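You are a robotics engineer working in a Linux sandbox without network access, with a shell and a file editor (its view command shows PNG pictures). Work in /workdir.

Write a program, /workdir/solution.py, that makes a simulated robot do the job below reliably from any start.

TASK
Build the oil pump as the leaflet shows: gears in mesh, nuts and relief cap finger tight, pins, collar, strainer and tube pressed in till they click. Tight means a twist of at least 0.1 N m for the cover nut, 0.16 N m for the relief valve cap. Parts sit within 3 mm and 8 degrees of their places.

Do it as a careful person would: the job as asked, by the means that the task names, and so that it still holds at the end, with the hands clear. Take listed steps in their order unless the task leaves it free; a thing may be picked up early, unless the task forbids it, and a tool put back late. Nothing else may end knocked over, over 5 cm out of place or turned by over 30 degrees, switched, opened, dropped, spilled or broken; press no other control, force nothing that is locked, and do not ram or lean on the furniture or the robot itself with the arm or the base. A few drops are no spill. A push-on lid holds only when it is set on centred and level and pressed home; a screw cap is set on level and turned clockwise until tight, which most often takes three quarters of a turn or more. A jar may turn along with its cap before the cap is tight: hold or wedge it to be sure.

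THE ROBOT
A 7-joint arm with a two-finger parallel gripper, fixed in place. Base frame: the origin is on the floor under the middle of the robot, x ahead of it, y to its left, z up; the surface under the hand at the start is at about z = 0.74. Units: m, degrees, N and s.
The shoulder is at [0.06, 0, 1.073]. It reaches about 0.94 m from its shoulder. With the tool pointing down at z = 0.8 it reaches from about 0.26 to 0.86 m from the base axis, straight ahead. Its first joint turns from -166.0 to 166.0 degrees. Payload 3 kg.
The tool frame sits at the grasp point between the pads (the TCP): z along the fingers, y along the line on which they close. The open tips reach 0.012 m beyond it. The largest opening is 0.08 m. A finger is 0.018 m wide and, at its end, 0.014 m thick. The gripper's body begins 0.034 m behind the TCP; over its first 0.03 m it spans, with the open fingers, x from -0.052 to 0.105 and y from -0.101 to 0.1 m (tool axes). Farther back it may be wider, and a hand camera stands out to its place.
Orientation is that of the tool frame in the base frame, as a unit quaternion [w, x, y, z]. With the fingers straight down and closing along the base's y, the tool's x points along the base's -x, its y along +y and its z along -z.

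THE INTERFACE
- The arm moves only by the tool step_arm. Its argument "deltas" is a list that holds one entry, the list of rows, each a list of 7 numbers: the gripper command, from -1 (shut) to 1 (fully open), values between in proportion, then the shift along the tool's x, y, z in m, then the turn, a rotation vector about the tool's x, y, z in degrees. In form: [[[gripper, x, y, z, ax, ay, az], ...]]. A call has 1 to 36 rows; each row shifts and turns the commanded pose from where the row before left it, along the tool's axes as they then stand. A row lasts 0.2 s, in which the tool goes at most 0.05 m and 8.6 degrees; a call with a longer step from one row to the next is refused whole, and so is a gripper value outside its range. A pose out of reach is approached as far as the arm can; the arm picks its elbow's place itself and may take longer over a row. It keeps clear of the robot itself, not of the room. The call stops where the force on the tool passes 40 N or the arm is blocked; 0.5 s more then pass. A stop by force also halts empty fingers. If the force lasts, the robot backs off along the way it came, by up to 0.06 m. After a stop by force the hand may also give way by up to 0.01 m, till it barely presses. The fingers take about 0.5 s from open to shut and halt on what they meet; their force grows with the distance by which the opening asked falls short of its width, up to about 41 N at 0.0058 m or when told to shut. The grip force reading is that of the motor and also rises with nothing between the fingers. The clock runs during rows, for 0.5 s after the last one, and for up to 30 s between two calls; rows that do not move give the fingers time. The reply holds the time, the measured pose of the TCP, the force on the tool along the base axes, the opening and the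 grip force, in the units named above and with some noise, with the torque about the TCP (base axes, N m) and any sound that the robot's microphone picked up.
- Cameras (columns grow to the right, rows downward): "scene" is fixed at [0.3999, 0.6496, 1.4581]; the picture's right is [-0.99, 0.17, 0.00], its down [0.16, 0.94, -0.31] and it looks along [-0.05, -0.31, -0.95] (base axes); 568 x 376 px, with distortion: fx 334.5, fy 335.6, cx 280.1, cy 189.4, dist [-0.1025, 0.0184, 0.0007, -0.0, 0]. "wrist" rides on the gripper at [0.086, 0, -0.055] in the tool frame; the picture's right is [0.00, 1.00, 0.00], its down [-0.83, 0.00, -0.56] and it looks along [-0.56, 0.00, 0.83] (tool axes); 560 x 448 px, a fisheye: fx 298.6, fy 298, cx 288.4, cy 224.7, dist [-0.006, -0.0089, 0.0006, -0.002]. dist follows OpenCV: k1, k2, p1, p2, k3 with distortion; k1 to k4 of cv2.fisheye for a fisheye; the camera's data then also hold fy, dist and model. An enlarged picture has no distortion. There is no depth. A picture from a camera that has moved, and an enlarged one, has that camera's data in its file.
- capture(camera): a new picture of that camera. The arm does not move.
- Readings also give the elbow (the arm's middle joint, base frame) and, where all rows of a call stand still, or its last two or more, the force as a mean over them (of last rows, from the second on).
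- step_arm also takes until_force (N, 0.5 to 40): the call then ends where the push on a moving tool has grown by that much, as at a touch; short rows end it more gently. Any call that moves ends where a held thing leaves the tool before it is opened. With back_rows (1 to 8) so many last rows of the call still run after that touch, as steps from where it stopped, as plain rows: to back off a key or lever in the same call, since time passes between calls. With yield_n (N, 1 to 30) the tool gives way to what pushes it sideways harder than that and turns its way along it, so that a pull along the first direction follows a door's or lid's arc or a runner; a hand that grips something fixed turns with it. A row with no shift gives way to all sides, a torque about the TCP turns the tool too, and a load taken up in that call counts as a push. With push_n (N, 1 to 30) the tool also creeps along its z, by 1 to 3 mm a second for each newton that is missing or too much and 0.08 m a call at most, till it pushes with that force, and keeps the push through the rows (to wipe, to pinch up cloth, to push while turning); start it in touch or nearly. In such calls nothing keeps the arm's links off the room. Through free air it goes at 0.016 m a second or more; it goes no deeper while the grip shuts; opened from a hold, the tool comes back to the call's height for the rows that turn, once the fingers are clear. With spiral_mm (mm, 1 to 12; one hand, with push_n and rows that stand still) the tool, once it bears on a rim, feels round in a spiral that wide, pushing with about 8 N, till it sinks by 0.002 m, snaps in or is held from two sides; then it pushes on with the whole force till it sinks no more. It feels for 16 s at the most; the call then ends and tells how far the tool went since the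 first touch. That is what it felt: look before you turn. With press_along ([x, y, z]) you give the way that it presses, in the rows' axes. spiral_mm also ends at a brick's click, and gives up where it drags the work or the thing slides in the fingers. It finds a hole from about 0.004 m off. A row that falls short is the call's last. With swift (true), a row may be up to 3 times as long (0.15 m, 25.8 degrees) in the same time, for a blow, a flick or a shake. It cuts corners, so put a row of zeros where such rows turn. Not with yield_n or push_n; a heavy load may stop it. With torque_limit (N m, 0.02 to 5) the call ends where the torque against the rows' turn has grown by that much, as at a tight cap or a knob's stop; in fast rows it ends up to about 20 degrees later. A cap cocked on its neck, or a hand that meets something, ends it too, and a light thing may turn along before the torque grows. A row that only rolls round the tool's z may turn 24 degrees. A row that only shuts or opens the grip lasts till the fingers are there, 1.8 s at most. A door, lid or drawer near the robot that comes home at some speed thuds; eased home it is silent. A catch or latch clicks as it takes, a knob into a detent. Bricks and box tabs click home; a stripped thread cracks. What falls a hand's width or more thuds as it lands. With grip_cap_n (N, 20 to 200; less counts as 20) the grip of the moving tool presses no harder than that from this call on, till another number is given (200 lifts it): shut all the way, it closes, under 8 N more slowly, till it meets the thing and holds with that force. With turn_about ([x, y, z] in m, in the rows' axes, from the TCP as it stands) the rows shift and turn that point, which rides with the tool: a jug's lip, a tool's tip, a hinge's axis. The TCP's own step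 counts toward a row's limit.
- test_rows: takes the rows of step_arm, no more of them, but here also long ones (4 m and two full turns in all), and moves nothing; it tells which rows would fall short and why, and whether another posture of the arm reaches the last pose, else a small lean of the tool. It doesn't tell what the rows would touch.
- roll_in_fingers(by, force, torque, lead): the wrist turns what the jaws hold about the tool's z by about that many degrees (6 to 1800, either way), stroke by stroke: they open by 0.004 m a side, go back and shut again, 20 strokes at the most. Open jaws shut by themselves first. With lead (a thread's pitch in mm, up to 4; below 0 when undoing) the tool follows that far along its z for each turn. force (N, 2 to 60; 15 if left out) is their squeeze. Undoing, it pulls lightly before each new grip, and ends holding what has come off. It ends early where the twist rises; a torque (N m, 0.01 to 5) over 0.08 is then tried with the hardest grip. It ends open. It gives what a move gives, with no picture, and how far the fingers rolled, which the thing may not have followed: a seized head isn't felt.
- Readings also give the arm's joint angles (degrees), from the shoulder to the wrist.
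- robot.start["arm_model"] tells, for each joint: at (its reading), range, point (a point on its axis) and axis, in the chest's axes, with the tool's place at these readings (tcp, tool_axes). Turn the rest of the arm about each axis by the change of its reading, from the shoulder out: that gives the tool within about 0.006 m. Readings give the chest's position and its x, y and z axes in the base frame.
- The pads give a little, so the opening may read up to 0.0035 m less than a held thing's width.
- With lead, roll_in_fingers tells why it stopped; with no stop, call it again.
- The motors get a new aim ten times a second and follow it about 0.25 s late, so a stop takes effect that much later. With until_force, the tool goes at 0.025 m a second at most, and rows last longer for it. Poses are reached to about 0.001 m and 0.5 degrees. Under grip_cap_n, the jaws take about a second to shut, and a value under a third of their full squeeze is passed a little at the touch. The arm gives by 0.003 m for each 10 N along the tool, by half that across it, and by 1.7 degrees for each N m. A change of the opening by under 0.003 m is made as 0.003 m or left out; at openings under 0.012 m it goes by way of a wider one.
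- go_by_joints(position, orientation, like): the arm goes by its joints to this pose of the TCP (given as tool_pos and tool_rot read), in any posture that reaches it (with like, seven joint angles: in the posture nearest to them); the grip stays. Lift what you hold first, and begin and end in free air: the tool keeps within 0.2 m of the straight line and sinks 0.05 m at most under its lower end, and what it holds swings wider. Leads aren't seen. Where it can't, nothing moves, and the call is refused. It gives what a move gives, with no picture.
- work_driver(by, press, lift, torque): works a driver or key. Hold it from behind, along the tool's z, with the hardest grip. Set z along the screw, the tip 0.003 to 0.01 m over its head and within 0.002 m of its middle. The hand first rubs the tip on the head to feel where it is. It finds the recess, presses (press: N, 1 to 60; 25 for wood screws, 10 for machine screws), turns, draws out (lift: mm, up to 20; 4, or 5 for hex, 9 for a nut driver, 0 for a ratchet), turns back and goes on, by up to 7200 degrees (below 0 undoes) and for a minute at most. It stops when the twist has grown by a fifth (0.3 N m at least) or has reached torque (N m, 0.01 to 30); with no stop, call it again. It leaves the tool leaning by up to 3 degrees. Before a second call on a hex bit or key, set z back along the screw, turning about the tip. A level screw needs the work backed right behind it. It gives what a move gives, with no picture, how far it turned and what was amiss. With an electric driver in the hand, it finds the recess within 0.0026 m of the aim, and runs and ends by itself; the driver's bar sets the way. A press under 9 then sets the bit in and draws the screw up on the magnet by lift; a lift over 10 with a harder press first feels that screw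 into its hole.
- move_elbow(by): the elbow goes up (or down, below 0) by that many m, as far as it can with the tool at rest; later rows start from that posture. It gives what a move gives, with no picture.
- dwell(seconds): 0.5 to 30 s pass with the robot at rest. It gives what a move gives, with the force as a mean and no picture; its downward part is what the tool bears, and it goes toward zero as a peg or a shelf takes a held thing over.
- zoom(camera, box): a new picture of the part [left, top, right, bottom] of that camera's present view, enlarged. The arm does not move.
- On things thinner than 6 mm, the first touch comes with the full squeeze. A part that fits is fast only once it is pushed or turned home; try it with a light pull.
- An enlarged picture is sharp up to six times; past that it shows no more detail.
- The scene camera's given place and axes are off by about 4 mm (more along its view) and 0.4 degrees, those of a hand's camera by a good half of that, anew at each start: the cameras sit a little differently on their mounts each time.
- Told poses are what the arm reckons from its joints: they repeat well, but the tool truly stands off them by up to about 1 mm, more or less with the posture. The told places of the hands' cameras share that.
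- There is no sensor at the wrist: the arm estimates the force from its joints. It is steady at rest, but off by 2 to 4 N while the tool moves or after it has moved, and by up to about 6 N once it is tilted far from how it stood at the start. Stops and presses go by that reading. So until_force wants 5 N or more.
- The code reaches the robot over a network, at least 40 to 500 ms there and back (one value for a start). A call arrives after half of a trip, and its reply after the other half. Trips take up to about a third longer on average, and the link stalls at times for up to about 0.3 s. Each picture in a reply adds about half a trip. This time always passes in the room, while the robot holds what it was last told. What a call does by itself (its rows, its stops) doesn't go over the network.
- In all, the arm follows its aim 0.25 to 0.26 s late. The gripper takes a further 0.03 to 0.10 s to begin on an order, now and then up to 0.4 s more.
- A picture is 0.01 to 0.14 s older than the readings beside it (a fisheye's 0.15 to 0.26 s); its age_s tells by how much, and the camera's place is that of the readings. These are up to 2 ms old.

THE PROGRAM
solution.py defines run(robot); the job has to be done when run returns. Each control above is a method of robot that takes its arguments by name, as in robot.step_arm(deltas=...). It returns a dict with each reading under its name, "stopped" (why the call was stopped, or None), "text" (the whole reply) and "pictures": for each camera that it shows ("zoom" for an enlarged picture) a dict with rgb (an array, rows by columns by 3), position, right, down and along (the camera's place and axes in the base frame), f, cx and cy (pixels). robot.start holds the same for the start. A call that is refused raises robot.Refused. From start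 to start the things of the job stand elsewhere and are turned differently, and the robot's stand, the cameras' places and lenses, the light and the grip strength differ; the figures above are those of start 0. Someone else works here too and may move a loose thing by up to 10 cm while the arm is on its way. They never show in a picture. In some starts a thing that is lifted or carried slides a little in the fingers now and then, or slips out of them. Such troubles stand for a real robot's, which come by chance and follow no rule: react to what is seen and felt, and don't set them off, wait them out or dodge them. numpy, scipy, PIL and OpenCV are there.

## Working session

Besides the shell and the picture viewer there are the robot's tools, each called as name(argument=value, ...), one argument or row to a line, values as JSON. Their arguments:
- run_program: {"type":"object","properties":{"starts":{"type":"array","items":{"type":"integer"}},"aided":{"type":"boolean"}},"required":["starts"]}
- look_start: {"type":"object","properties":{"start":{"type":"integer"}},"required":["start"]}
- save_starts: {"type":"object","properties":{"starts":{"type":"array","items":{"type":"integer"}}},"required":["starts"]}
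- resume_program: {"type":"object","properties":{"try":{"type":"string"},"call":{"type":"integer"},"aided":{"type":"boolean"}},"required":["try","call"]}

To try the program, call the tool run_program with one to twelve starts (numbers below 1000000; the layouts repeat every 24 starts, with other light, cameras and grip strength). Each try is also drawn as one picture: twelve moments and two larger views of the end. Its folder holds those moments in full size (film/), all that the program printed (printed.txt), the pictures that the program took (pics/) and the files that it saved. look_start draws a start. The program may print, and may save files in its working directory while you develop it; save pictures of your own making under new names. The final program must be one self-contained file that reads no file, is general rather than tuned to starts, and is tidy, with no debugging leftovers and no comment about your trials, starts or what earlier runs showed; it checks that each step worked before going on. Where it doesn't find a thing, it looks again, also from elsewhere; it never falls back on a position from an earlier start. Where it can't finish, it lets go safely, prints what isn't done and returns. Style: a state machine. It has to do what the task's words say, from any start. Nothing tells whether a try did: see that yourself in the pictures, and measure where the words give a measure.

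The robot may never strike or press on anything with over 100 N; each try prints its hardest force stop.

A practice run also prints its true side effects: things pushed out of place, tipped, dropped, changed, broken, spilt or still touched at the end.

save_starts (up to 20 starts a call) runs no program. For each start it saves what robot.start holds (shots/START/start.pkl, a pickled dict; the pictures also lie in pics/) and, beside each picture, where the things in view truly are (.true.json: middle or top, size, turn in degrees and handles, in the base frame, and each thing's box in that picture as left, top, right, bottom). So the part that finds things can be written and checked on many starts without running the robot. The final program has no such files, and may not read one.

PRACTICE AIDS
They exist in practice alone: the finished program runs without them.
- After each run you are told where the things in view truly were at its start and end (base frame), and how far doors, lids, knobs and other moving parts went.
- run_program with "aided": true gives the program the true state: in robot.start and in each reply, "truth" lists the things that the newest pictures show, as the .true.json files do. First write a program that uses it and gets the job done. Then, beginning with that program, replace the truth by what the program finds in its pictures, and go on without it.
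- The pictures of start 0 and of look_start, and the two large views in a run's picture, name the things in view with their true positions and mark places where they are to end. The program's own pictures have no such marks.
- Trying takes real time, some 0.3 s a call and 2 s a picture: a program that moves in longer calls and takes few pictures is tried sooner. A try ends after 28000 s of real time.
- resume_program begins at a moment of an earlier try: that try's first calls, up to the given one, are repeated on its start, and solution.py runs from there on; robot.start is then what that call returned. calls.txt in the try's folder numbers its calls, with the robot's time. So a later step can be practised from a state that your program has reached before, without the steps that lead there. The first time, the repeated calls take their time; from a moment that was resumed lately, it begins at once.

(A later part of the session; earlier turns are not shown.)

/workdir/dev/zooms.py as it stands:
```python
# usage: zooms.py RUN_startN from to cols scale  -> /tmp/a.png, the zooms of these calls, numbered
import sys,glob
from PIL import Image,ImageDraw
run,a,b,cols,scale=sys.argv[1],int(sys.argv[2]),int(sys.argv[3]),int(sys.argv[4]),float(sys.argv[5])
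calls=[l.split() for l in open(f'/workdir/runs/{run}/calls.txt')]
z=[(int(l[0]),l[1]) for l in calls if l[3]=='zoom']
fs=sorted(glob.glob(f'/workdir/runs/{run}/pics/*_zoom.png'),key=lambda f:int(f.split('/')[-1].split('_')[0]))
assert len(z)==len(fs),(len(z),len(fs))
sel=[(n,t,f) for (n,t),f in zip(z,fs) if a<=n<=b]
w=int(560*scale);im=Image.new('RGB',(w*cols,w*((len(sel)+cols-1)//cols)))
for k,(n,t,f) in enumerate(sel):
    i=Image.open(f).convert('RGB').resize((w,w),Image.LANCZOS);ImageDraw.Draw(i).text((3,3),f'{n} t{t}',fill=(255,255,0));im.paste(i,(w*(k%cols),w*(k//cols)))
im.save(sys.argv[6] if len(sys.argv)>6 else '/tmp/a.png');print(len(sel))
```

run_program(
  starts=[20,21,22,23,61,201,306,413],
)

```text
start 20: the program ran to its end; ended at 2813 s after 1114 calls; force stops 2, the hardest at 40 N; side effects: none; picture: runs/035_start20/film.png
truly, at the start (base frame, m): oil pump body middle [0.172, 0.495, 0.774], turned -81.0 degrees; idler gear middle [-0.229, 0.625, 0.752], turned -161.0 degrees; drive gear middle [-0.103, 0.344, 0.785], turned 62.0 degrees; pump cover middle [0.391, 0.358, 0.753], turned -29.0 degrees; relief plunger middle [0.002, 0.731, 0.751], turned 11.0 degrees; relief spring middle [0.251, 0.629, 0.755], turned 75.0 degrees; drive sprocket middle [0.405, 0.492, 0.756], turned -136.0 degrees; idler spindle middle [-0.234, 0.42, 0.747], turned -30.0 degrees; dowel pin middle [0.032, 0.412, 0.746], turned -82.0 degrees; dowel pin middle [0.205, 0.317, 0.746], turned -1.0 degrees; cover nut middle [0.068, 0.714, 0.746], turned -45.0 degrees; cover nut middle [0.373, 0.733, 0.746], turned -103.0 degrees; cover nut middle [0.416, 0.701, 0.746], turned 109.0 degrees; cover nut middle [0.262, 0.358, 0.746], turned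 -2.0 degrees; relief valve cap middle [0.156, 0.35, 0.752], turned -148.0 degrees; retaining collar middle [0.55, 0.352, 0.746], turned -31.0 degrees
truly, at the end (base frame, m): oil pump body middle [0.172, 0.494, 0.774], turned -81.0 degrees; drive gear middle [0.169, 0.514, 0.793], turned -6.0 degrees; pump cover middle [0.172, 0.494, 0.797], turned -81.0 degrees; drive sprocket middle [0.169, 0.514, 0.819], turned -96.0 degrees; dowel pin middle [0.18, 0.44, 0.786], turned 174.0 degrees; dowel pin middle [0.163, 0.548, 0.785], turned -112.0 degrees; cover nut middle [0.134, 0.541, 0.8], turned -23.0 degrees; cover nut middle [0.15, 0.438, 0.8], turned -68.0 degrees; cover nut middle [0.193, 0.55, 0.8], turned 65.0 degrees; cover nut middle [0.209, 0.447, 0.8], turned -26.0 degrees; relief valve cap middle [0.235, 0.529, 0.8], turned 121.0 degrees; retaining collar middle [0.169, 0.514, 0.834], turned -20.0 degrees; pickup strainer middle [0.253, 0.551, 0.76], turned 61.0 degrees; outlet tube middle [0.242, 0.48, 0.798], turned 161.0 degrees; pump kit board middle [0.441, 0.535, 0.752], turned -3.0 degrees; leaflet middle [0.121, 0.867, 0.873], turned -4.0 degrees
ALIGN: the arm did not get there (stopped in row 1: the arm was blocked (arm near the robot's body); the commanded pose is now the measured one)
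Not done: strainer

start 21: the program ran to its end; ended at 1770 s after 818 calls; force stops 1, the hardest at 40 N; side effects: none; picture: runs/035_start21/film.png
truly, at the start (base frame, m): oil pump body middle [0.467, 0.408, 0.774], turned -45.0 degrees; idler gear middle [0.253, 0.725, 0.759], turned 57.0 degrees; drive gear middle [0.481, 0.716, 0.785], turned -125.0 degrees; pump cover middle [0.551, 0.211, 0.753], turned 135.0 degrees; relief plunger middle [0.447, 0.601, 0.751], turned 42.0 degrees; relief spring middle [0.29, 0.486, 0.763], turned 49.0 degrees; drive sprocket middle [0.748, 0.098, 0.748], turned -69.0 degrees; idler spindle middle [0.566, 0.653, 0.747], turned 77.0 degrees; dowel pin middle [0.192, 0.524, 0.754], turned 62.0 degrees; dowel pin middle [0.231, 0.469, 0.754], turned 66.0 degrees; cover nut middle [0.307, 0.406, 0.746], turned -117.0 degrees; cover nut middle [0.846, 0.132, 0.746], turned -157.0 degrees; cover nut middle [0.541, 0.512, 0.746], turned -37.0 degrees; cover nut middle [0.754, 0.275, 0.754], turned -44.0 degrees; relief valve cap middle [0.267, 0.554, 0.76], turned -107.0 degrees; retaining collar middle [0.44, 0.195, 0.746], turned -126.0 degrees
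truly, at the end (base frame, m): oil pump body middle [0.467, 0.408, 0.774], turned -45.0 degrees; drive gear middle [0.452, 0.421, 0.793], turned -123.0 degrees; pump cover middle [0.466, 0.407, 0.797], turned -45.0 degrees; drive sprocket middle [0.452, 0.421, 0.819], turned -33.0 degrees; dowel pin middle [0.427, 0.446, 0.785], turned -134.0 degrees; dowel pin middle [0.505, 0.368, 0.785], turned -169.0 degrees; cover nut middle [0.408, 0.423, 0.8], turned -133.0 degrees; cover nut middle [0.482, 0.349, 0.8], turned 166.0 degrees; cover nut middle [0.524, 0.391, 0.8], turned -75.0 degrees; cover nut middle [0.451, 0.465, 0.8], turned -15.0 degrees; relief valve cap middle [0.497, 0.473, 0.8], turned 159.0 degrees; retaining collar middle [0.452, 0.421, 0.834], turned -79.0 degrees; pickup strainer middle [0.419, 0.36, 0.81], turned -40.0 degrees; outlet tube middle [0.532, 0.437, 0.798], turned 168.0 degrees; pump kit board middle [0.239, 0.589, 0.75], turned -37.0 degrees; pump kit board middle [0.718, 0.315, 0.752], turned -55.0 degrees
SET_DOWN: the arm did not get there (the held thing left the tool; the commanded pose is now the measured one)
GRASP: the nut slipped out of the fingers
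GRASP: the tube slipped out of the fingers
The pump is built.

start 22: the program ran to its end; ended at 1819 s after 850 calls; force stops 2, the hardest at 40 N; side effects: none; picture: runs/035_start22/film.png
truly, at the start (base frame, m): oil pump body middle [0.326, 0.361, 0.774], turned -134.0 degrees; idler gear middle [0.298, 0.776, 0.752], turned 63.0 degrees; drive gear middle [0.025, 0.702, 0.785], turned -129.0 degrees; pump cover middle [0.468, 0.113, 0.753], turned 64.0 degrees; relief plunger middle [0.204, 0.587, 0.759], turned -137.0 degrees; relief spring middle [0.259, 0.242, 0.755], turned 83.0 degrees; drive sprocket middle [0.543, 0.034, 0.748], turned 124.0 degrees; idler spindle middle [0.144, 0.378, 0.747], turned -165.0 degrees; dowel pin middle [0.209, 0.74, 0.746], turned -1.0 degrees; dowel pin middle [0.469, 0.439, 0.746], turned -164.0 degrees; cover nut middle [0.625, 0.333, 0.754], turned 41.0 degrees; cover nut middle [0.681, 0.064, 0.746], turned -21.0 degrees; cover nut middle [0.528, 0.254, 0.754], turned -99.0 degrees; relief valve cap middle [0.112, 0.33, 0.752], turned 51.0 degrees; retaining collar middle [0.402, 0.182, 0.746], turned -99.0 degrees; pickup strainer middle [0.552, 0.377, 0.768], turned 3.0 degrees
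truly, at the end (base frame, m): oil pump body middle [0.326, 0.361, 0.774], turned -134.0 degrees; drive gear middle [0.339, 0.376, 0.793], turned -128.0 degrees; pump cover middle [0.325, 0.362, 0.797], turned -134.0 degrees; drive sprocket middle [0.339, 0.376, 0.819], turned 143.0 degrees; dowel pin middle [0.363, 0.401, 0.785], turned 116.0 degrees; dowel pin middle [0.287, 0.322, 0.785], turned -167.0 degrees; cover nut middle [0.267, 0.345, 0.8], turned 111.0 degrees; cover nut middle [0.383, 0.378, 0.8], turned 15.0 degrees; cover nut middle [0.339, 0.42, 0.8], turned -119.0 degrees; cover nut middle [0.31, 0.303, 0.8], turned -59.0 degrees; relief valve cap middle [0.391, 0.332, 0.8], turned -111.0 degrees; retaining collar middle [0.339, 0.376, 0.834], turned -110.0 degrees; pickup strainer middle [0.277, 0.407, 0.81], turned 44.0 degrees; outlet tube middle [0.357, 0.296, 0.798], turned 55.0 degrees; pump kit board middle [0.178, 0.534, 0.75], turned -43.0 degrees; leaflet middle [0.633, 0.551, 0.873], turned -47.0 degrees
GRASP: the pin slipped out of the fingers
The pump is built.

start 23: the program ran to its end; ended at 1760 s after 824 calls; force stops 0; side effects: none; picture: runs/035_start23/film.png
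truly, at the start (base frame, m): oil pump body middle [0.452, 0.517, 0.774], turned -162.0 degrees; idler gear middle [0.107, 0.509, 0.752], turned 13.0 degrees; drive gear middle [0.331, 0.774, 0.764], turned -41.0 degrees; pump cover middle [0.455, 0.264, 0.753], turned 136.0 degrees; relief plunger middle [0.434, 0.702, 0.751], turned 168.0 degrees; relief spring middle [-0.004, 0.678, 0.747], turned 71.0 degrees; drive sprocket middle [0.708, 0.395, 0.748], turned 171.0 degrees; idler spindle middle [0.359, 0.383, 0.747], turned -9.0 degrees; dowel pin middle [0.328, 0.431, 0.746], turned -115.0 degrees; dowel pin middle [0.21, 0.573, 0.754], turned 16.0 degrees; cover nut middle [0.528, 0.137, 0.746], turned -121.0 degrees; cover nut middle [0.41, 0.198, 0.746], turned -168.0 degrees; cover nut middle [0.681, 0.26, 0.754], turned 73.0 degrees; cover nut middle [0.319, 0.346, 0.746], turned -44.0 degrees; relief valve cap middle [0.245, 0.465, 0.752], turned 161.0 degrees; retaining collar middle [0.815, 0.396, 0.746], turned -93.0 degrees
truly, at the end (base frame, m): oil pump body middle [0.452, 0.517, 0.774], turned -162.0 degrees; pump cover middle [0.452, 0.518, 0.797], turned -162.0 degrees; drive sprocket middle [0.471, 0.524, 0.819], turned 178.0 degrees; dowel pin middle [0.399, 0.501, 0.785], turned -128.0 degrees; dowel pin middle [0.504, 0.535, 0.785], turned -128.0 degrees; cover nut middle [0.393, 0.531, 0.8], turned -89.0 degrees; cover nut middle [0.492, 0.563, 0.8], turned -164.0 degrees; cover nut middle [0.51, 0.506, 0.8], turned 108.0 degrees; cover nut middle [0.411, 0.473, 0.8], turned -45.0 degrees; relief valve cap middle [0.496, 0.461, 0.8], turned -3.0 degrees; retaining collar middle [0.471, 0.524, 0.834], turned -135.0 degrees; pickup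 strainer middle [0.431, 0.581, 0.81], turned -41.0 degrees; outlet tube middle [0.449, 0.446, 0.798], turned -23.0 degrees; leaflet middle [0.678, 0.677, 0.873], turned -53.0 degrees; pump kit board middle [0.179, 0.676, 0.75], turned -41.0 degrees; pump kit board middle [0.615, 0.318, 0.752], turned -45.0 degrees
The pump is built.

start 61: the program ran to its end; ended at 1629 s after 773 calls; force stops 0; side effects: none; picture: runs/035_start61/film.png
truly, at the start (base frame, m): oil pump body middle [0.405, 0.522, 0.774], turned 38.0 degrees; idler gear middle [0.1, 0.583, 0.752], turned -48.0 degrees; drive gear middle [0.156, 0.533, 0.785], turned -75.0 degrees; pump cover middle [0.5, 0.257, 0.753], turned 124.0 degrees; relief plunger middle [0.379, 0.681, 0.751], turned 123.0 degrees; relief spring middle [0.29, 0.593, 0.755], turned -171.0 degrees; drive sprocket middle [0.713, 0.228, 0.748], turned 174.0 degrees; idler spindle middle [0.446, 0.733, 0.747], turned -157.0 degrees; dowel pin middle [0.257, 0.559, 0.746], turned -111.0 degrees; dowel pin middle [0.014, 0.675, 0.746], turned -9.0 degrees; cover nut middle [0.301, 0.364, 0.746], turned 178.0 degrees; cover nut middle [0.238, 0.429, 0.746], turned 72.0 degrees; cover nut middle [0.427, 0.333, 0.746], turned 128.0 degrees; relief valve cap middle [0.224, 0.494, 0.752], turned 32.0 degrees; retaining collar middle [0.344, 0.394, 0.746], turned 56.0 degrees; pickup strainer middle [0.582, 0.583, 0.76], turned 4.0 degrees
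truly, at the end (base frame, m): oil pump body middle [0.404, 0.522, 0.774], turned 38.0 degrees; drive gear middle [0.39, 0.509, 0.793], turned -103.0 degrees; pump cover middle [0.405, 0.521, 0.797], turned 38.0 degrees; drive sprocket middle [0.39, 0.509, 0.819], turned -103.0 degrees; dowel pin middle [0.362, 0.488, 0.785], turned -21.0 degrees; dowel pin middle [0.449, 0.555, 0.785], turned 71.0 degrees; cover nut middle [0.465, 0.529, 0.8], turned -82.0 degrees; cover nut middle [0.428, 0.577, 0.8], turned 49.0 degrees; cover nut middle [0.382, 0.466, 0.8], turned 36.0 degrees; cover nut middle [0.346, 0.513, 0.8], turned 126.0 degrees; relief valve cap middle [0.344, 0.56, 0.8], turned -13.0 degrees; retaining collar middle [0.39, 0.509, 0.834], turned 99.0 degrees; pickup strainer middle [0.445, 0.469, 0.81], turned -6.0 degrees; outlet tube middle [0.383, 0.59, 0.798], turned -125.0 degrees; pump kit board middle [0.615, 0.389, 0.752], turned -45.0 degrees; leaflet middle [0.677, 0.728, 0.873], turned -49.0 degrees
The pump is built.

start 201: the program ran to its end; ended at 1792 s after 808 calls; force stops 0; side effects: none; picture: runs/035_start201/film.png
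truly, at the start (base frame, m): oil pump body middle [0.457, 0.4, 0.774], turned -45.0 degrees; idler gear middle [0.361, 0.777, 0.752], turned 36.0 degrees; drive gear middle [0.25, 0.477, 0.793], turned -133.0 degrees; pump cover middle [0.571, 0.13, 0.753], turned 163.0 degrees; relief plunger middle [0.495, 0.614, 0.751], turned -156.0 degrees; relief spring middle [0.419, 0.67, 0.755], turned 22.0 degrees; drive sprocket middle [0.747, 0.339, 0.748], turned -94.0 degrees; idler spindle middle [0.548, 0.524, 0.747], turned -23.0 degrees; dowel pin middle [0.271, 0.354, 0.746], turned 127.0 degrees; dowel pin middle [0.137, 0.445, 0.746], turned -146.0 degrees; cover nut middle [0.693, 0.422, 0.746], turned -153.0 degrees; cover nut middle [0.515, 0.294, 0.746], turned 148.0 degrees; cover nut middle [0.424, 0.209, 0.746], turned -71.0 degrees; cover nut middle [0.612, 0.325, 0.754], turned 154.0 degrees; relief valve cap middle [0.328, 0.554, 0.76], turned 5.0 degrees; retaining collar middle [0.482, 0.258, 0.746], turned 91.0 degrees
truly, at the end (base frame, m): oil pump body middle [0.456, 0.4, 0.774], turned -45.0 degrees; drive gear middle [0.441, 0.414, 0.793], turned -171.0 degrees; pump cover middle [0.456, 0.4, 0.797], turned -45.0 degrees; drive sprocket middle [0.441, 0.414, 0.819], turned 9.0 degrees; dowel pin middle [0.417, 0.438, 0.785], turned 131.0 degrees; dowel pin middle [0.495, 0.361, 0.785], turned 140.0 degrees; cover nut middle [0.44, 0.458, 0.8], turned -134.0 degrees; cover nut middle [0.471, 0.342, 0.8], turned -165.0 degrees; cover nut middle [0.398, 0.415, 0.8], turned -106.0 degrees; cover nut middle [0.514, 0.384, 0.8], turned 149.0 degrees; relief valve cap middle [0.486, 0.465, 0.8], turned -97.0 degrees; retaining collar middle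 [0.441, 0.414, 0.834], turned 111.0 degrees; pickup strainer middle [0.409, 0.353, 0.81], turned -115.0 degrees; outlet tube middle [0.521, 0.43, 0.798], turned -96.0 degrees; pump kit board middle [0.265, 0.576, 0.75], turned -45.0 degrees; pump kit board middle [0.686, 0.247, 0.752], turned -45.0 degrees
The pump is built.

start 306: the program ran to its end; ended at 1826 s after 802 calls; force stops 0; side effects: none; picture: runs/035_start306/film.png
truly, at the start (base frame, m): oil pump body middle [0.348, 0.36, 0.774], turned -15.0 degrees; idler gear middle [0.098, 0.54, 0.752], turned 142.0 degrees; drive gear middle [0.361, 0.745, 0.785], turned -77.0 degrees; pump cover middle [0.488, 0.187, 0.753], turned 174.0 degrees; relief plunger middle [0.293, 0.533, 0.759], turned 131.0 degrees; relief spring middle [0.233, 0.784, 0.763], turned -24.0 degrees; drive sprocket middle [0.847, 0.357, 0.748], turned -167.0 degrees; idler spindle middle [0.423, 0.534, 0.747], turned -139.0 degrees; dowel pin middle [0.204, 0.7, 0.754], turned -84.0 degrees; dowel pin middle [0.511, 0.561, 0.746], turned 54.0 degrees; cover nut middle [0.428, 0.598, 0.746], turned -120.0 degrees; cover nut middle [0.604, 0.335, 0.754], turned -172.0 degrees; cover nut middle [0.558, 0.55, 0.746], turned 120.0 degrees; cover nut middle [0.537, 0.313, 0.754], turned -31.0 degrees; relief valve cap middle [0.22, 0.504, 0.76], turned -69.0 degrees; retaining collar middle [0.789, 0.421, 0.746], turned -9.0 degrees
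truly, at the end (base frame, m): oil pump body middle [0.348, 0.36, 0.774], turned -15.0 degrees; drive gear middle [0.328, 0.364, 0.793], turned -71.0 degrees; pump cover middle [0.348, 0.359, 0.797], turned -15.0 degrees; drive sprocket middle [0.328, 0.364, 0.819], turned -161.0 degrees; dowel pin middle [0.401, 0.345, 0.785], turned 108.0 degrees; cover nut middle [0.29, 0.344, 0.8], turned -72.0 degrees; cover nut middle [0.305, 0.401, 0.8], turned -148.0 degrees; cover nut middle [0.39, 0.316, 0.8], turned 105.0 degrees; cover nut middle [0.406, 0.374, 0.8], turned -46.0 degrees; relief valve cap middle [0.341, 0.431, 0.8], turned -171.0 degrees; retaining collar middle [0.328, 0.364, 0.834], turned -47.0 degrees; pickup strainer middle [0.33, 0.295, 0.81], turned -60.0 degrees; outlet tube middle [0.389, 0.418, 0.798], turned -87.0 degrees; pump kit board middle [0.651, 0.283, 0.752], turned -45.0 degrees; pump kit board middle [0.244, 0.628, 0.75], turned -46.0 degrees
The pump is built.

start 413: the program ran to its end; ended at 1838 s after 795 calls; force stops 0; side effects: none; picture: runs/035_start413/film.png
truly, at the start (base frame, m): oil pump body middle [0.355, 0.567, 0.774], turned 111.0 degrees; idler gear middle [0.053, 0.626, 0.759], turned -170.0 degrees; drive gear middle [0.143, 0.595, 0.793], turned 120.0 degrees; pump cover middle [0.398, 0.294, 0.753], turned -118.0 degrees; relief spring middle [0.198, 0.697, 0.763], turned 131.0 degrees; drive sprocket middle [0.667, 0.268, 0.748], turned 122.0 degrees; dowel pin middle [0.13, 0.771, 0.754], turned -28.0 degrees; dowel pin middle [0.104, 0.839, 0.754], turned -57.0 degrees; cover nut middle [0.26, 0.438, 0.746], turned -33.0 degrees; cover nut middle [0.208, 0.412, 0.746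], turned -60.0 degrees; relief valve cap middle [0.186, 0.517, 0.752], turned 51.0 degrees; retaining collar middle [0.538, 0.542, 0.746], turned -150.0 degrees; pickup strainer middle [0.537, 0.418, 0.777], turned 174.0 degrees; outlet tube middle [0.295, 0.407, 0.751], turned -28.0 degrees
truly, at the end (base frame, m): oil pump body middle [0.355, 0.567, 0.774], turned 111.0 degrees; drive gear middle [0.363, 0.549, 0.793], turned 102.0 degrees; pump cover middle [0.356, 0.567, 0.797], turned 111.0 degrees; drive sprocket middle [0.363, 0.549, 0.819], turned -167.0 degrees; dowel pin middle [0.337, 0.619, 0.785], turned 142.0 degrees; dowel pin middle [0.375, 0.515, 0.785], turned 130.0 degrees; cover nut middle [0.31, 0.605, 0.8], turned -117.0 degrees; cover nut middle [0.366, 0.626, 0.8], turned -10.0 degrees; cover nut middle [0.402, 0.529, 0.8], turned -72.0 degrees; cover nut middle [0.346, 0.508, 0.8], turned -103.0 degrees; relief valve cap middle [0.301, 0.52, 0.8], turned 15.0 degrees; retaining collar middle [0.363, 0.549, 0.834], turned -29.0 degrees; pickup strainer middle [0.418, 0.59, 0.81], turned -63.0 degrees; outlet tube middle [0.284, 0.567, 0.798], turned -65.0 degrees; leaflet middle [0.632, 0.726, 0.873], turned -31.0 degrees; pump kit board middle [0.544, 0.389, 0.752], turned -45.0 degrees
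ALIGN: the arm did not get there (the held thing left the tool; the commanded pose is now the measured one)
The pump is built.
```

```bash
cd /workdir; cat > dev/calls.py <<'EOF'
import sys
L=[l.split() for l in open(f'/workdir/runs/{sys.argv[1]}/calls.txt')]
s=''.join({'step_arm':'s','go_by_joints':'J','dwell':'d','zoom':'Z','roll_in_fingers':'R'}.get(l[3],'?') for l in L)
for i in range(0,len(s),100): print(f'{i+1:5d} t{float(L[i][1]):6.0f}',' '.join(s[j:j+10] for j in range(i,min(i+100,len(s)),10)))
EOF
python3 dev/calls.py 035_start20
```

```text
    1 t     1 sJdZJdZJdZ JdZJdZJdZJ dZsdZsJdZJ dZJdZJdZJd ZJdZJdZJdZ JdZJdZJdZs ssssdZsJJs ssdZssssss JdZsssssdZ sJJsdZssss
  101 t   177 ssJssdZsdZ sssssdZsds JdZJsdZsss ssssssssss sdZsJdZsss ssdZsJJsdZ sssssJdZss sssdZsJJJs dZssssssJJ dZsssssdZs
  201 t   323 JdZsdZssss ssssdZsJdZ sssssdZsJJ Jsssssssss sdZssssssJ ssJJsdZsss ssdZsJdZsd Zsssssssss sssssssdZs JdZsssssdZ
  301 t   464 sJdZJsdZss ssssdZsJJs dZsssssssJ dZJdZssssd ZsdZsssssd ZsJdZsdZss ssssdZsJdZ sssssdZsJd ZsdZsssssd ZsJdZsssss
  401 t   623 dZsJdZJsdZ ssssssRRRs dZsJJdZsss ssdZsJdZsd ZsssssRRRs dZsJdZssss sdZsJJdZsd ZssssssRRR sdZsJdZsss ssdZsJsdZs
  501 t  1190 ssssJdZsss ssdZsJdZJs dZssssssRR RsdZsJJdZs ssssdZsJdZ sdZssssssd ZJdZsssssd ZsJdZsdZss ssssdZJdZJ dZsssssdZs
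  601 t  1474 JJJdZsdZsJ sssssRRRsd ZsJdZsssss dZsJdZdZJs dZssssssdZ sJdZsssssd ZsdZssssss dZsssssdZs JdZsdZssss ssssssssss
  701 t  1703 ssdZsJdZss sssdZsJJJJ sdZssssssJ JdZsssssdZ sJdZsdZsss ssssssssss ssdZsJdZJd ZJdZJdZsJd ZJdZssdZJd ZssdZJdZss
  801 t  1915 dZJdZssdZJ dZssdZJdZs sdZJdZssdZ JdZssdZJdZ ssdZJdZssd ZJdZssdZJd ZssdZJdZss dZJdZssdZJ dZssdZJdZs sdZJdZssdZ
  901 t  2227 JdZssdZJdZ ssdZJdZJdZ JdZsJdZJdZ ssdZJdZJdZ JdZJdZJdZJ dZJdZsJdZJ dZssdZJdZs sdZJdZssdZ JdZssdZJdZ ssdZJdZssd
 1001 t  2569 ZJdZssdZJd ZssdZJdZss dZJdZJdZJd ZsJdZJdZss dZJdZJdZJd ZJdZJdZJdZ JdZsJdZJdZ ss
```

View /workdir/runs/035_start20/film.png

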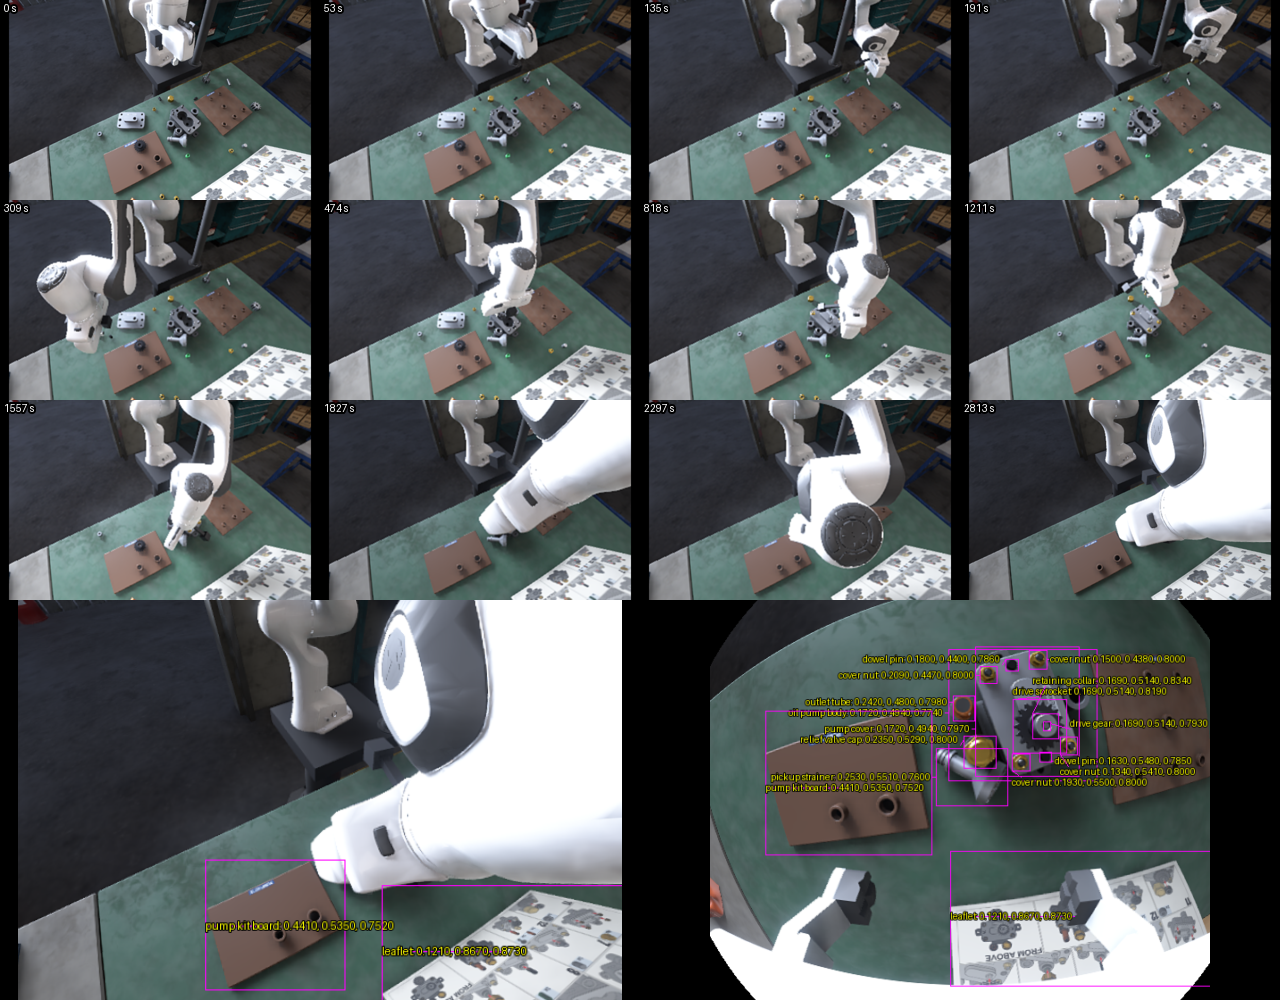

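```bash
cd /workdir; python3 dev/zooms.py 035_start20 760 812 5 0.55 /tmp/a.png; python3 dev/zooms.py 035_start20 12 24 4 0.7 /tmp/b.png; cat dev/src/20_models.py | sed -n 1,109p
```

```text
15
4


# ---------------------------------------------------------------- the kit

# Places in the body's frame: origin on the table under the gear housing, x along it, relief valve at -x, +y.
FACE, FLOOR, STUD_TOP, NECK_TOP = 43.2, 18.0, 69.0, 57.0
DOWELS = [(55, 0), (-55, 0)]
STUDS = [(52, 30), (-52, -30), (-52, 30), (52, -30)]
IDLER, DRIVE = (20, 0), (-20, 0)
RELIEF, OUTLET, INLET = (-25, 68), (25, 68), (0, -66)
GEAR_FLANK = [(14.65, 1.95), (18.5, 2.85), (21.5, 2.3), (23.85, 0.9)]
SQUARE = np.array([[1, 1], [-1, 1], [-1, -1], [1, -1]], float)
BOARD = 8.0
PAD_GAP = 40.0  # the opening at which the pads are looked at


def socket(at, outside, inside, top):
    return [rod(outside, BOARD, top, at), bore(inside, BOARD, top, at)]


SOCKETS = {
    'board A': [*socket((-77.8, 71.8), 11.9, 6.8, 18), *socket((0, 71.8), 11.9, 6.8, 20),
                *socket((77.8, 71.8), 11.9, 6.8, 18), *socket((0, 0), 12.8, 8.1, 16),
                *socket((25, -71.8), 10.8, 6, 14.2), *socket((-45, -71.8), 10.8, 6, 14.2)],
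    'board B': [*socket((-78.4, 36.3), 14.8, 10.1, 23.3), *socket((0, 36.3), 12.7, 8.0, 23.3)],
}
SOLIDS = {
    'body': [slab(132.1, 86.4, 14.4, 0, FACE), slab(175.6, 29.5, 7, 0, 7.9), block(-27, 27, 40, 56, 0, 30),
             bore(4.2, 0, 7.9, (78, 0)), bore(4.2, 0, 7.9, (-78, 0)),
             block(-5, 5, -17.5, 17.5, FLOOR, FACE, hole=True),
             *[bore(5.9, 30, FACE, at) for at in DOWELS],
             *[bore(24.3, FLOOR, FACE, at) for at in (IDLER, DRIVE)],
             *[bore(7.0, 4, FLOOR, at) for at in (IDLER, DRIVE)],
             *[lathe([(3.9, FACE), (3.9, 67.4), (2.7, 68.6)], at) for at in STUDS],
             rod(18.05, 0, 47.1, RELIEF), rod(11.8, 47.1, NECK_TOP, RELIEF), bore(7.9, 12, NECK_TOP, RELIEF),
             rod(16.05, 0, FACE, OUTLET), bore(8.0, 26, FACE, OUTLET),
             rod(18.0, 0, 43.0, INLET), bore(10.05, 26, 43.0, INLET)],
    'pin': [rod(6.0, 0, 22, chamfer=1.3)],
    'spindle': [rod(7.0, 0, 50, chamfer=1.3)],
    'idler gear': [*toothed(10, GEAR_FLANK, 0.3, 24.7), bore(7.15, 0.3, 24.7)],
    'drive gear': [rod(7, 0, 10.4), *toothed(10, GEAR_FLANK, 10.4, 34.6), rod(7, 34.6, 63), block(-5, 5, -5, 5, 63, 79),
                   lathe([(4, 79), (4, 88.9), (3, 89.9)])],
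    'square': [block(-5, 5, -5, 5, 63, 79), lathe([(4, 79), (4, 88.9), (3, 89.9)])],
    'cover': [slab(131.9, 86, 14.2, 0.3, 9.3), slab(68.4, 27.9, 12.9, 9.3, 25.4), bore(7.1, 0.3, 25.4, DRIVE),
              *[bore(6.15, 0.3, 9.3, at) for at in DOWELS], *[bore(4.35, 0.3, 9.3, at) for at in STUDS]],
    'nut': [lathe([(9, 0.5), (9, 1.4), (8.4, 2)]), hexagon([(6.5, 2), (6.5, 11.4), (5.95, 12)]),
            lathe([(4.25, 0.5), (4.25, 11.4), (4.85, 12)], hole=True)],
    'plunger': [lathe([(5, 0), (8, 3), (8, 8), (7, 8.9), (8, 9.8), (8, 21.2), (7.2, 22)])],
    'spring': [rod(6.9, 0.5, 29.4), bore(4.7, 0.5, 29.4)],
    'cap': [hexagon([(15, 0), (15, 21.1)]), lathe([(13.6, 21.1), (10, 24.1)]), bore(12, 0, 16)],
    'sprocket': [*toothed(18, [(22.0, 2.64), (26.9, 1.02)], 0, 6, -1.3), lathe([(14.1, 6), (14.1, 16.1), (13.2, 17)]),
                 Solid(0 * SQUARE, SQUARE, [(5.25, 0), (5.25, 16.1), (6.1, 17)], hole=True)],
    'collar': [rod(11.0, 0, 12, chamfer=0.7), bore(4.3, 0, 12)],
    'tube': [lathe([(7, 0), (8, 1), (8, 16)]), rod(12, 16, 20), rod(9, 20, 60), rod(10, 51, 53), bore(6.5, 58, 60)],
    'strainer': [lathe([(9, 0), (10, 1), (10, 15.2)]), rod(14, 15.2, 18.4),
                 lathe([(10, 18.4), (10, 53.6), (28, 70.6), (28, 81.8)])],
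    'board A': [block(-119.2, 119.2, -109, 109, 0, BOARD), *SOCKETS['board A']],
    'board B': [block(-123.5, 123.5, -78.7, 78.7, 0, BOARD), *SOCKETS['board B']],
    'label': [block(-37, 37, 0, 19, BOARD - 1, BOARD)],
    'leaflet': [block(-210, 210, 0, 297, -4, 0)],
    'pads': [block(-9.2, 8.4, y, y + 9.5, -6.1, 10.4) for y in (-PAD_GAP / 2 - 9.5, PAD_GAP / 2)],
    'finger': [block(-9.5, 9, -0.3, 15, -6.5, 11), block(-10, 10, 9, 22, -14, -6.5), block(-11, 11, 11, 28, -37, -14)],
    'palm': [block(-23, 23, -101, 101, -75, -35.5)],
}
# The spacing of edge samples and the size of voxels, where they differ from those of the small parts.
GRAIN = {'body': (1.5, 0.6), 'cover': (1.2, 0.5), 'board A': (2.5, 1.0), 'board B': (2.5, 1.0), 'leaflet': (6, 2.0),
         'label': (3, 1.0), 'palm': (6, 2.0), 'finger': (1.0, 0.5), 'pads': (0.5, 0.25)}
SHAPES = {name: Shape(solids, *GRAIN.get(name, (0.7, 0.4))) for name, solids in SOLIDS.items()}

# Turns after which a part looks nearly the same, and the detail that tells them apart.
TWINS = {'cover': (SHAPES['cover'].detail(DRIVE, 8), [turn(Z, 0), turn(Z, 180)]),
         'sprocket': (SHAPES['sprocket'].detail((0, 0), 9), [turn(Z, 20 * k) for k in range(9)]),
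         'plunger': (SHAPES['plunger'], [turn(X, 0), about((0, 0, 11), turn(X, 180))])}


@dataclass
class Kind:
    """How a kind of thing looks and lies."""
    colour: str
    shade: tuple = (-9, 9)      # range of its log brightness over the mat's
    period: float = 0           # the turn about its axis after which it looks the same; 0 if round
    tilts: tuple = (0,)         # angles between its axis and the vertical in which it may rest
    reversible: bool = False    # whether both ends are alike
    ragged: bool = False        # whether its outline follows its model only roughly


STEEL, BLACK = (-0.45, 9), (-9, -0.4)
PARTS = {
    'pin': Kind('black', BLACK, 0, (0, 90), True),
    'spindle': Kind('grey', STEEL, 0, (0, 90), True),
    'idler gear': Kind('grey', STEEL, 36, (0, 90), True),
    'drive gear': Kind('grey', STEEL, 36, (0, 31, 90, 108)),
    'cover': Kind('grey', STEEL, 360),
    'nut': Kind('gold', period=60, tilts=(0, 100, 180)),
    'plunger': Kind('grey', STEEL, 0, (0, 90, 180)),
    'spring': Kind('green', tilts=(0, 90), reversible=True, ragged=True),
    'cap': Kind('gold', period=60, tilts=(0, 90, 180)),
    'sprocket': Kind('black', BLACK, 20, (0, 180)),
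    'collar': Kind('grey', STEEL, 0, (0, 90), True),
    'tube': Kind('copper', tilts=(0, 93)),
    'strainer': Kind('grey', STEEL, 0, (0, 60, 76, 180)),
}
BOARDS = {'board A': Kind('brown', period=360), 'board B': Kind('brown', period=360)}
KINDS = {**PARTS, **BOARDS, 'body': Kind('grey', period=360), 'leaflet': Kind('white', period=360, tilts=(60,))}

# Hues as logs of red over green and of blue over green, taken from the mat's.
HUES = {'mat': (0, 0), 'grey': (0.24, 0.14), 'brown': (0.55, -0.04), 'gold': (0.45, -0.55), 'copper': (0.72, -0.36),
        'green': (-0.42, -0.3), 'blue': (0.05, 0.5)}
HIGHLIGHTS = {'black': 'grey', 'copper': 'glare', 'gold': 'glare'}  # how they look on parts of these colours
```

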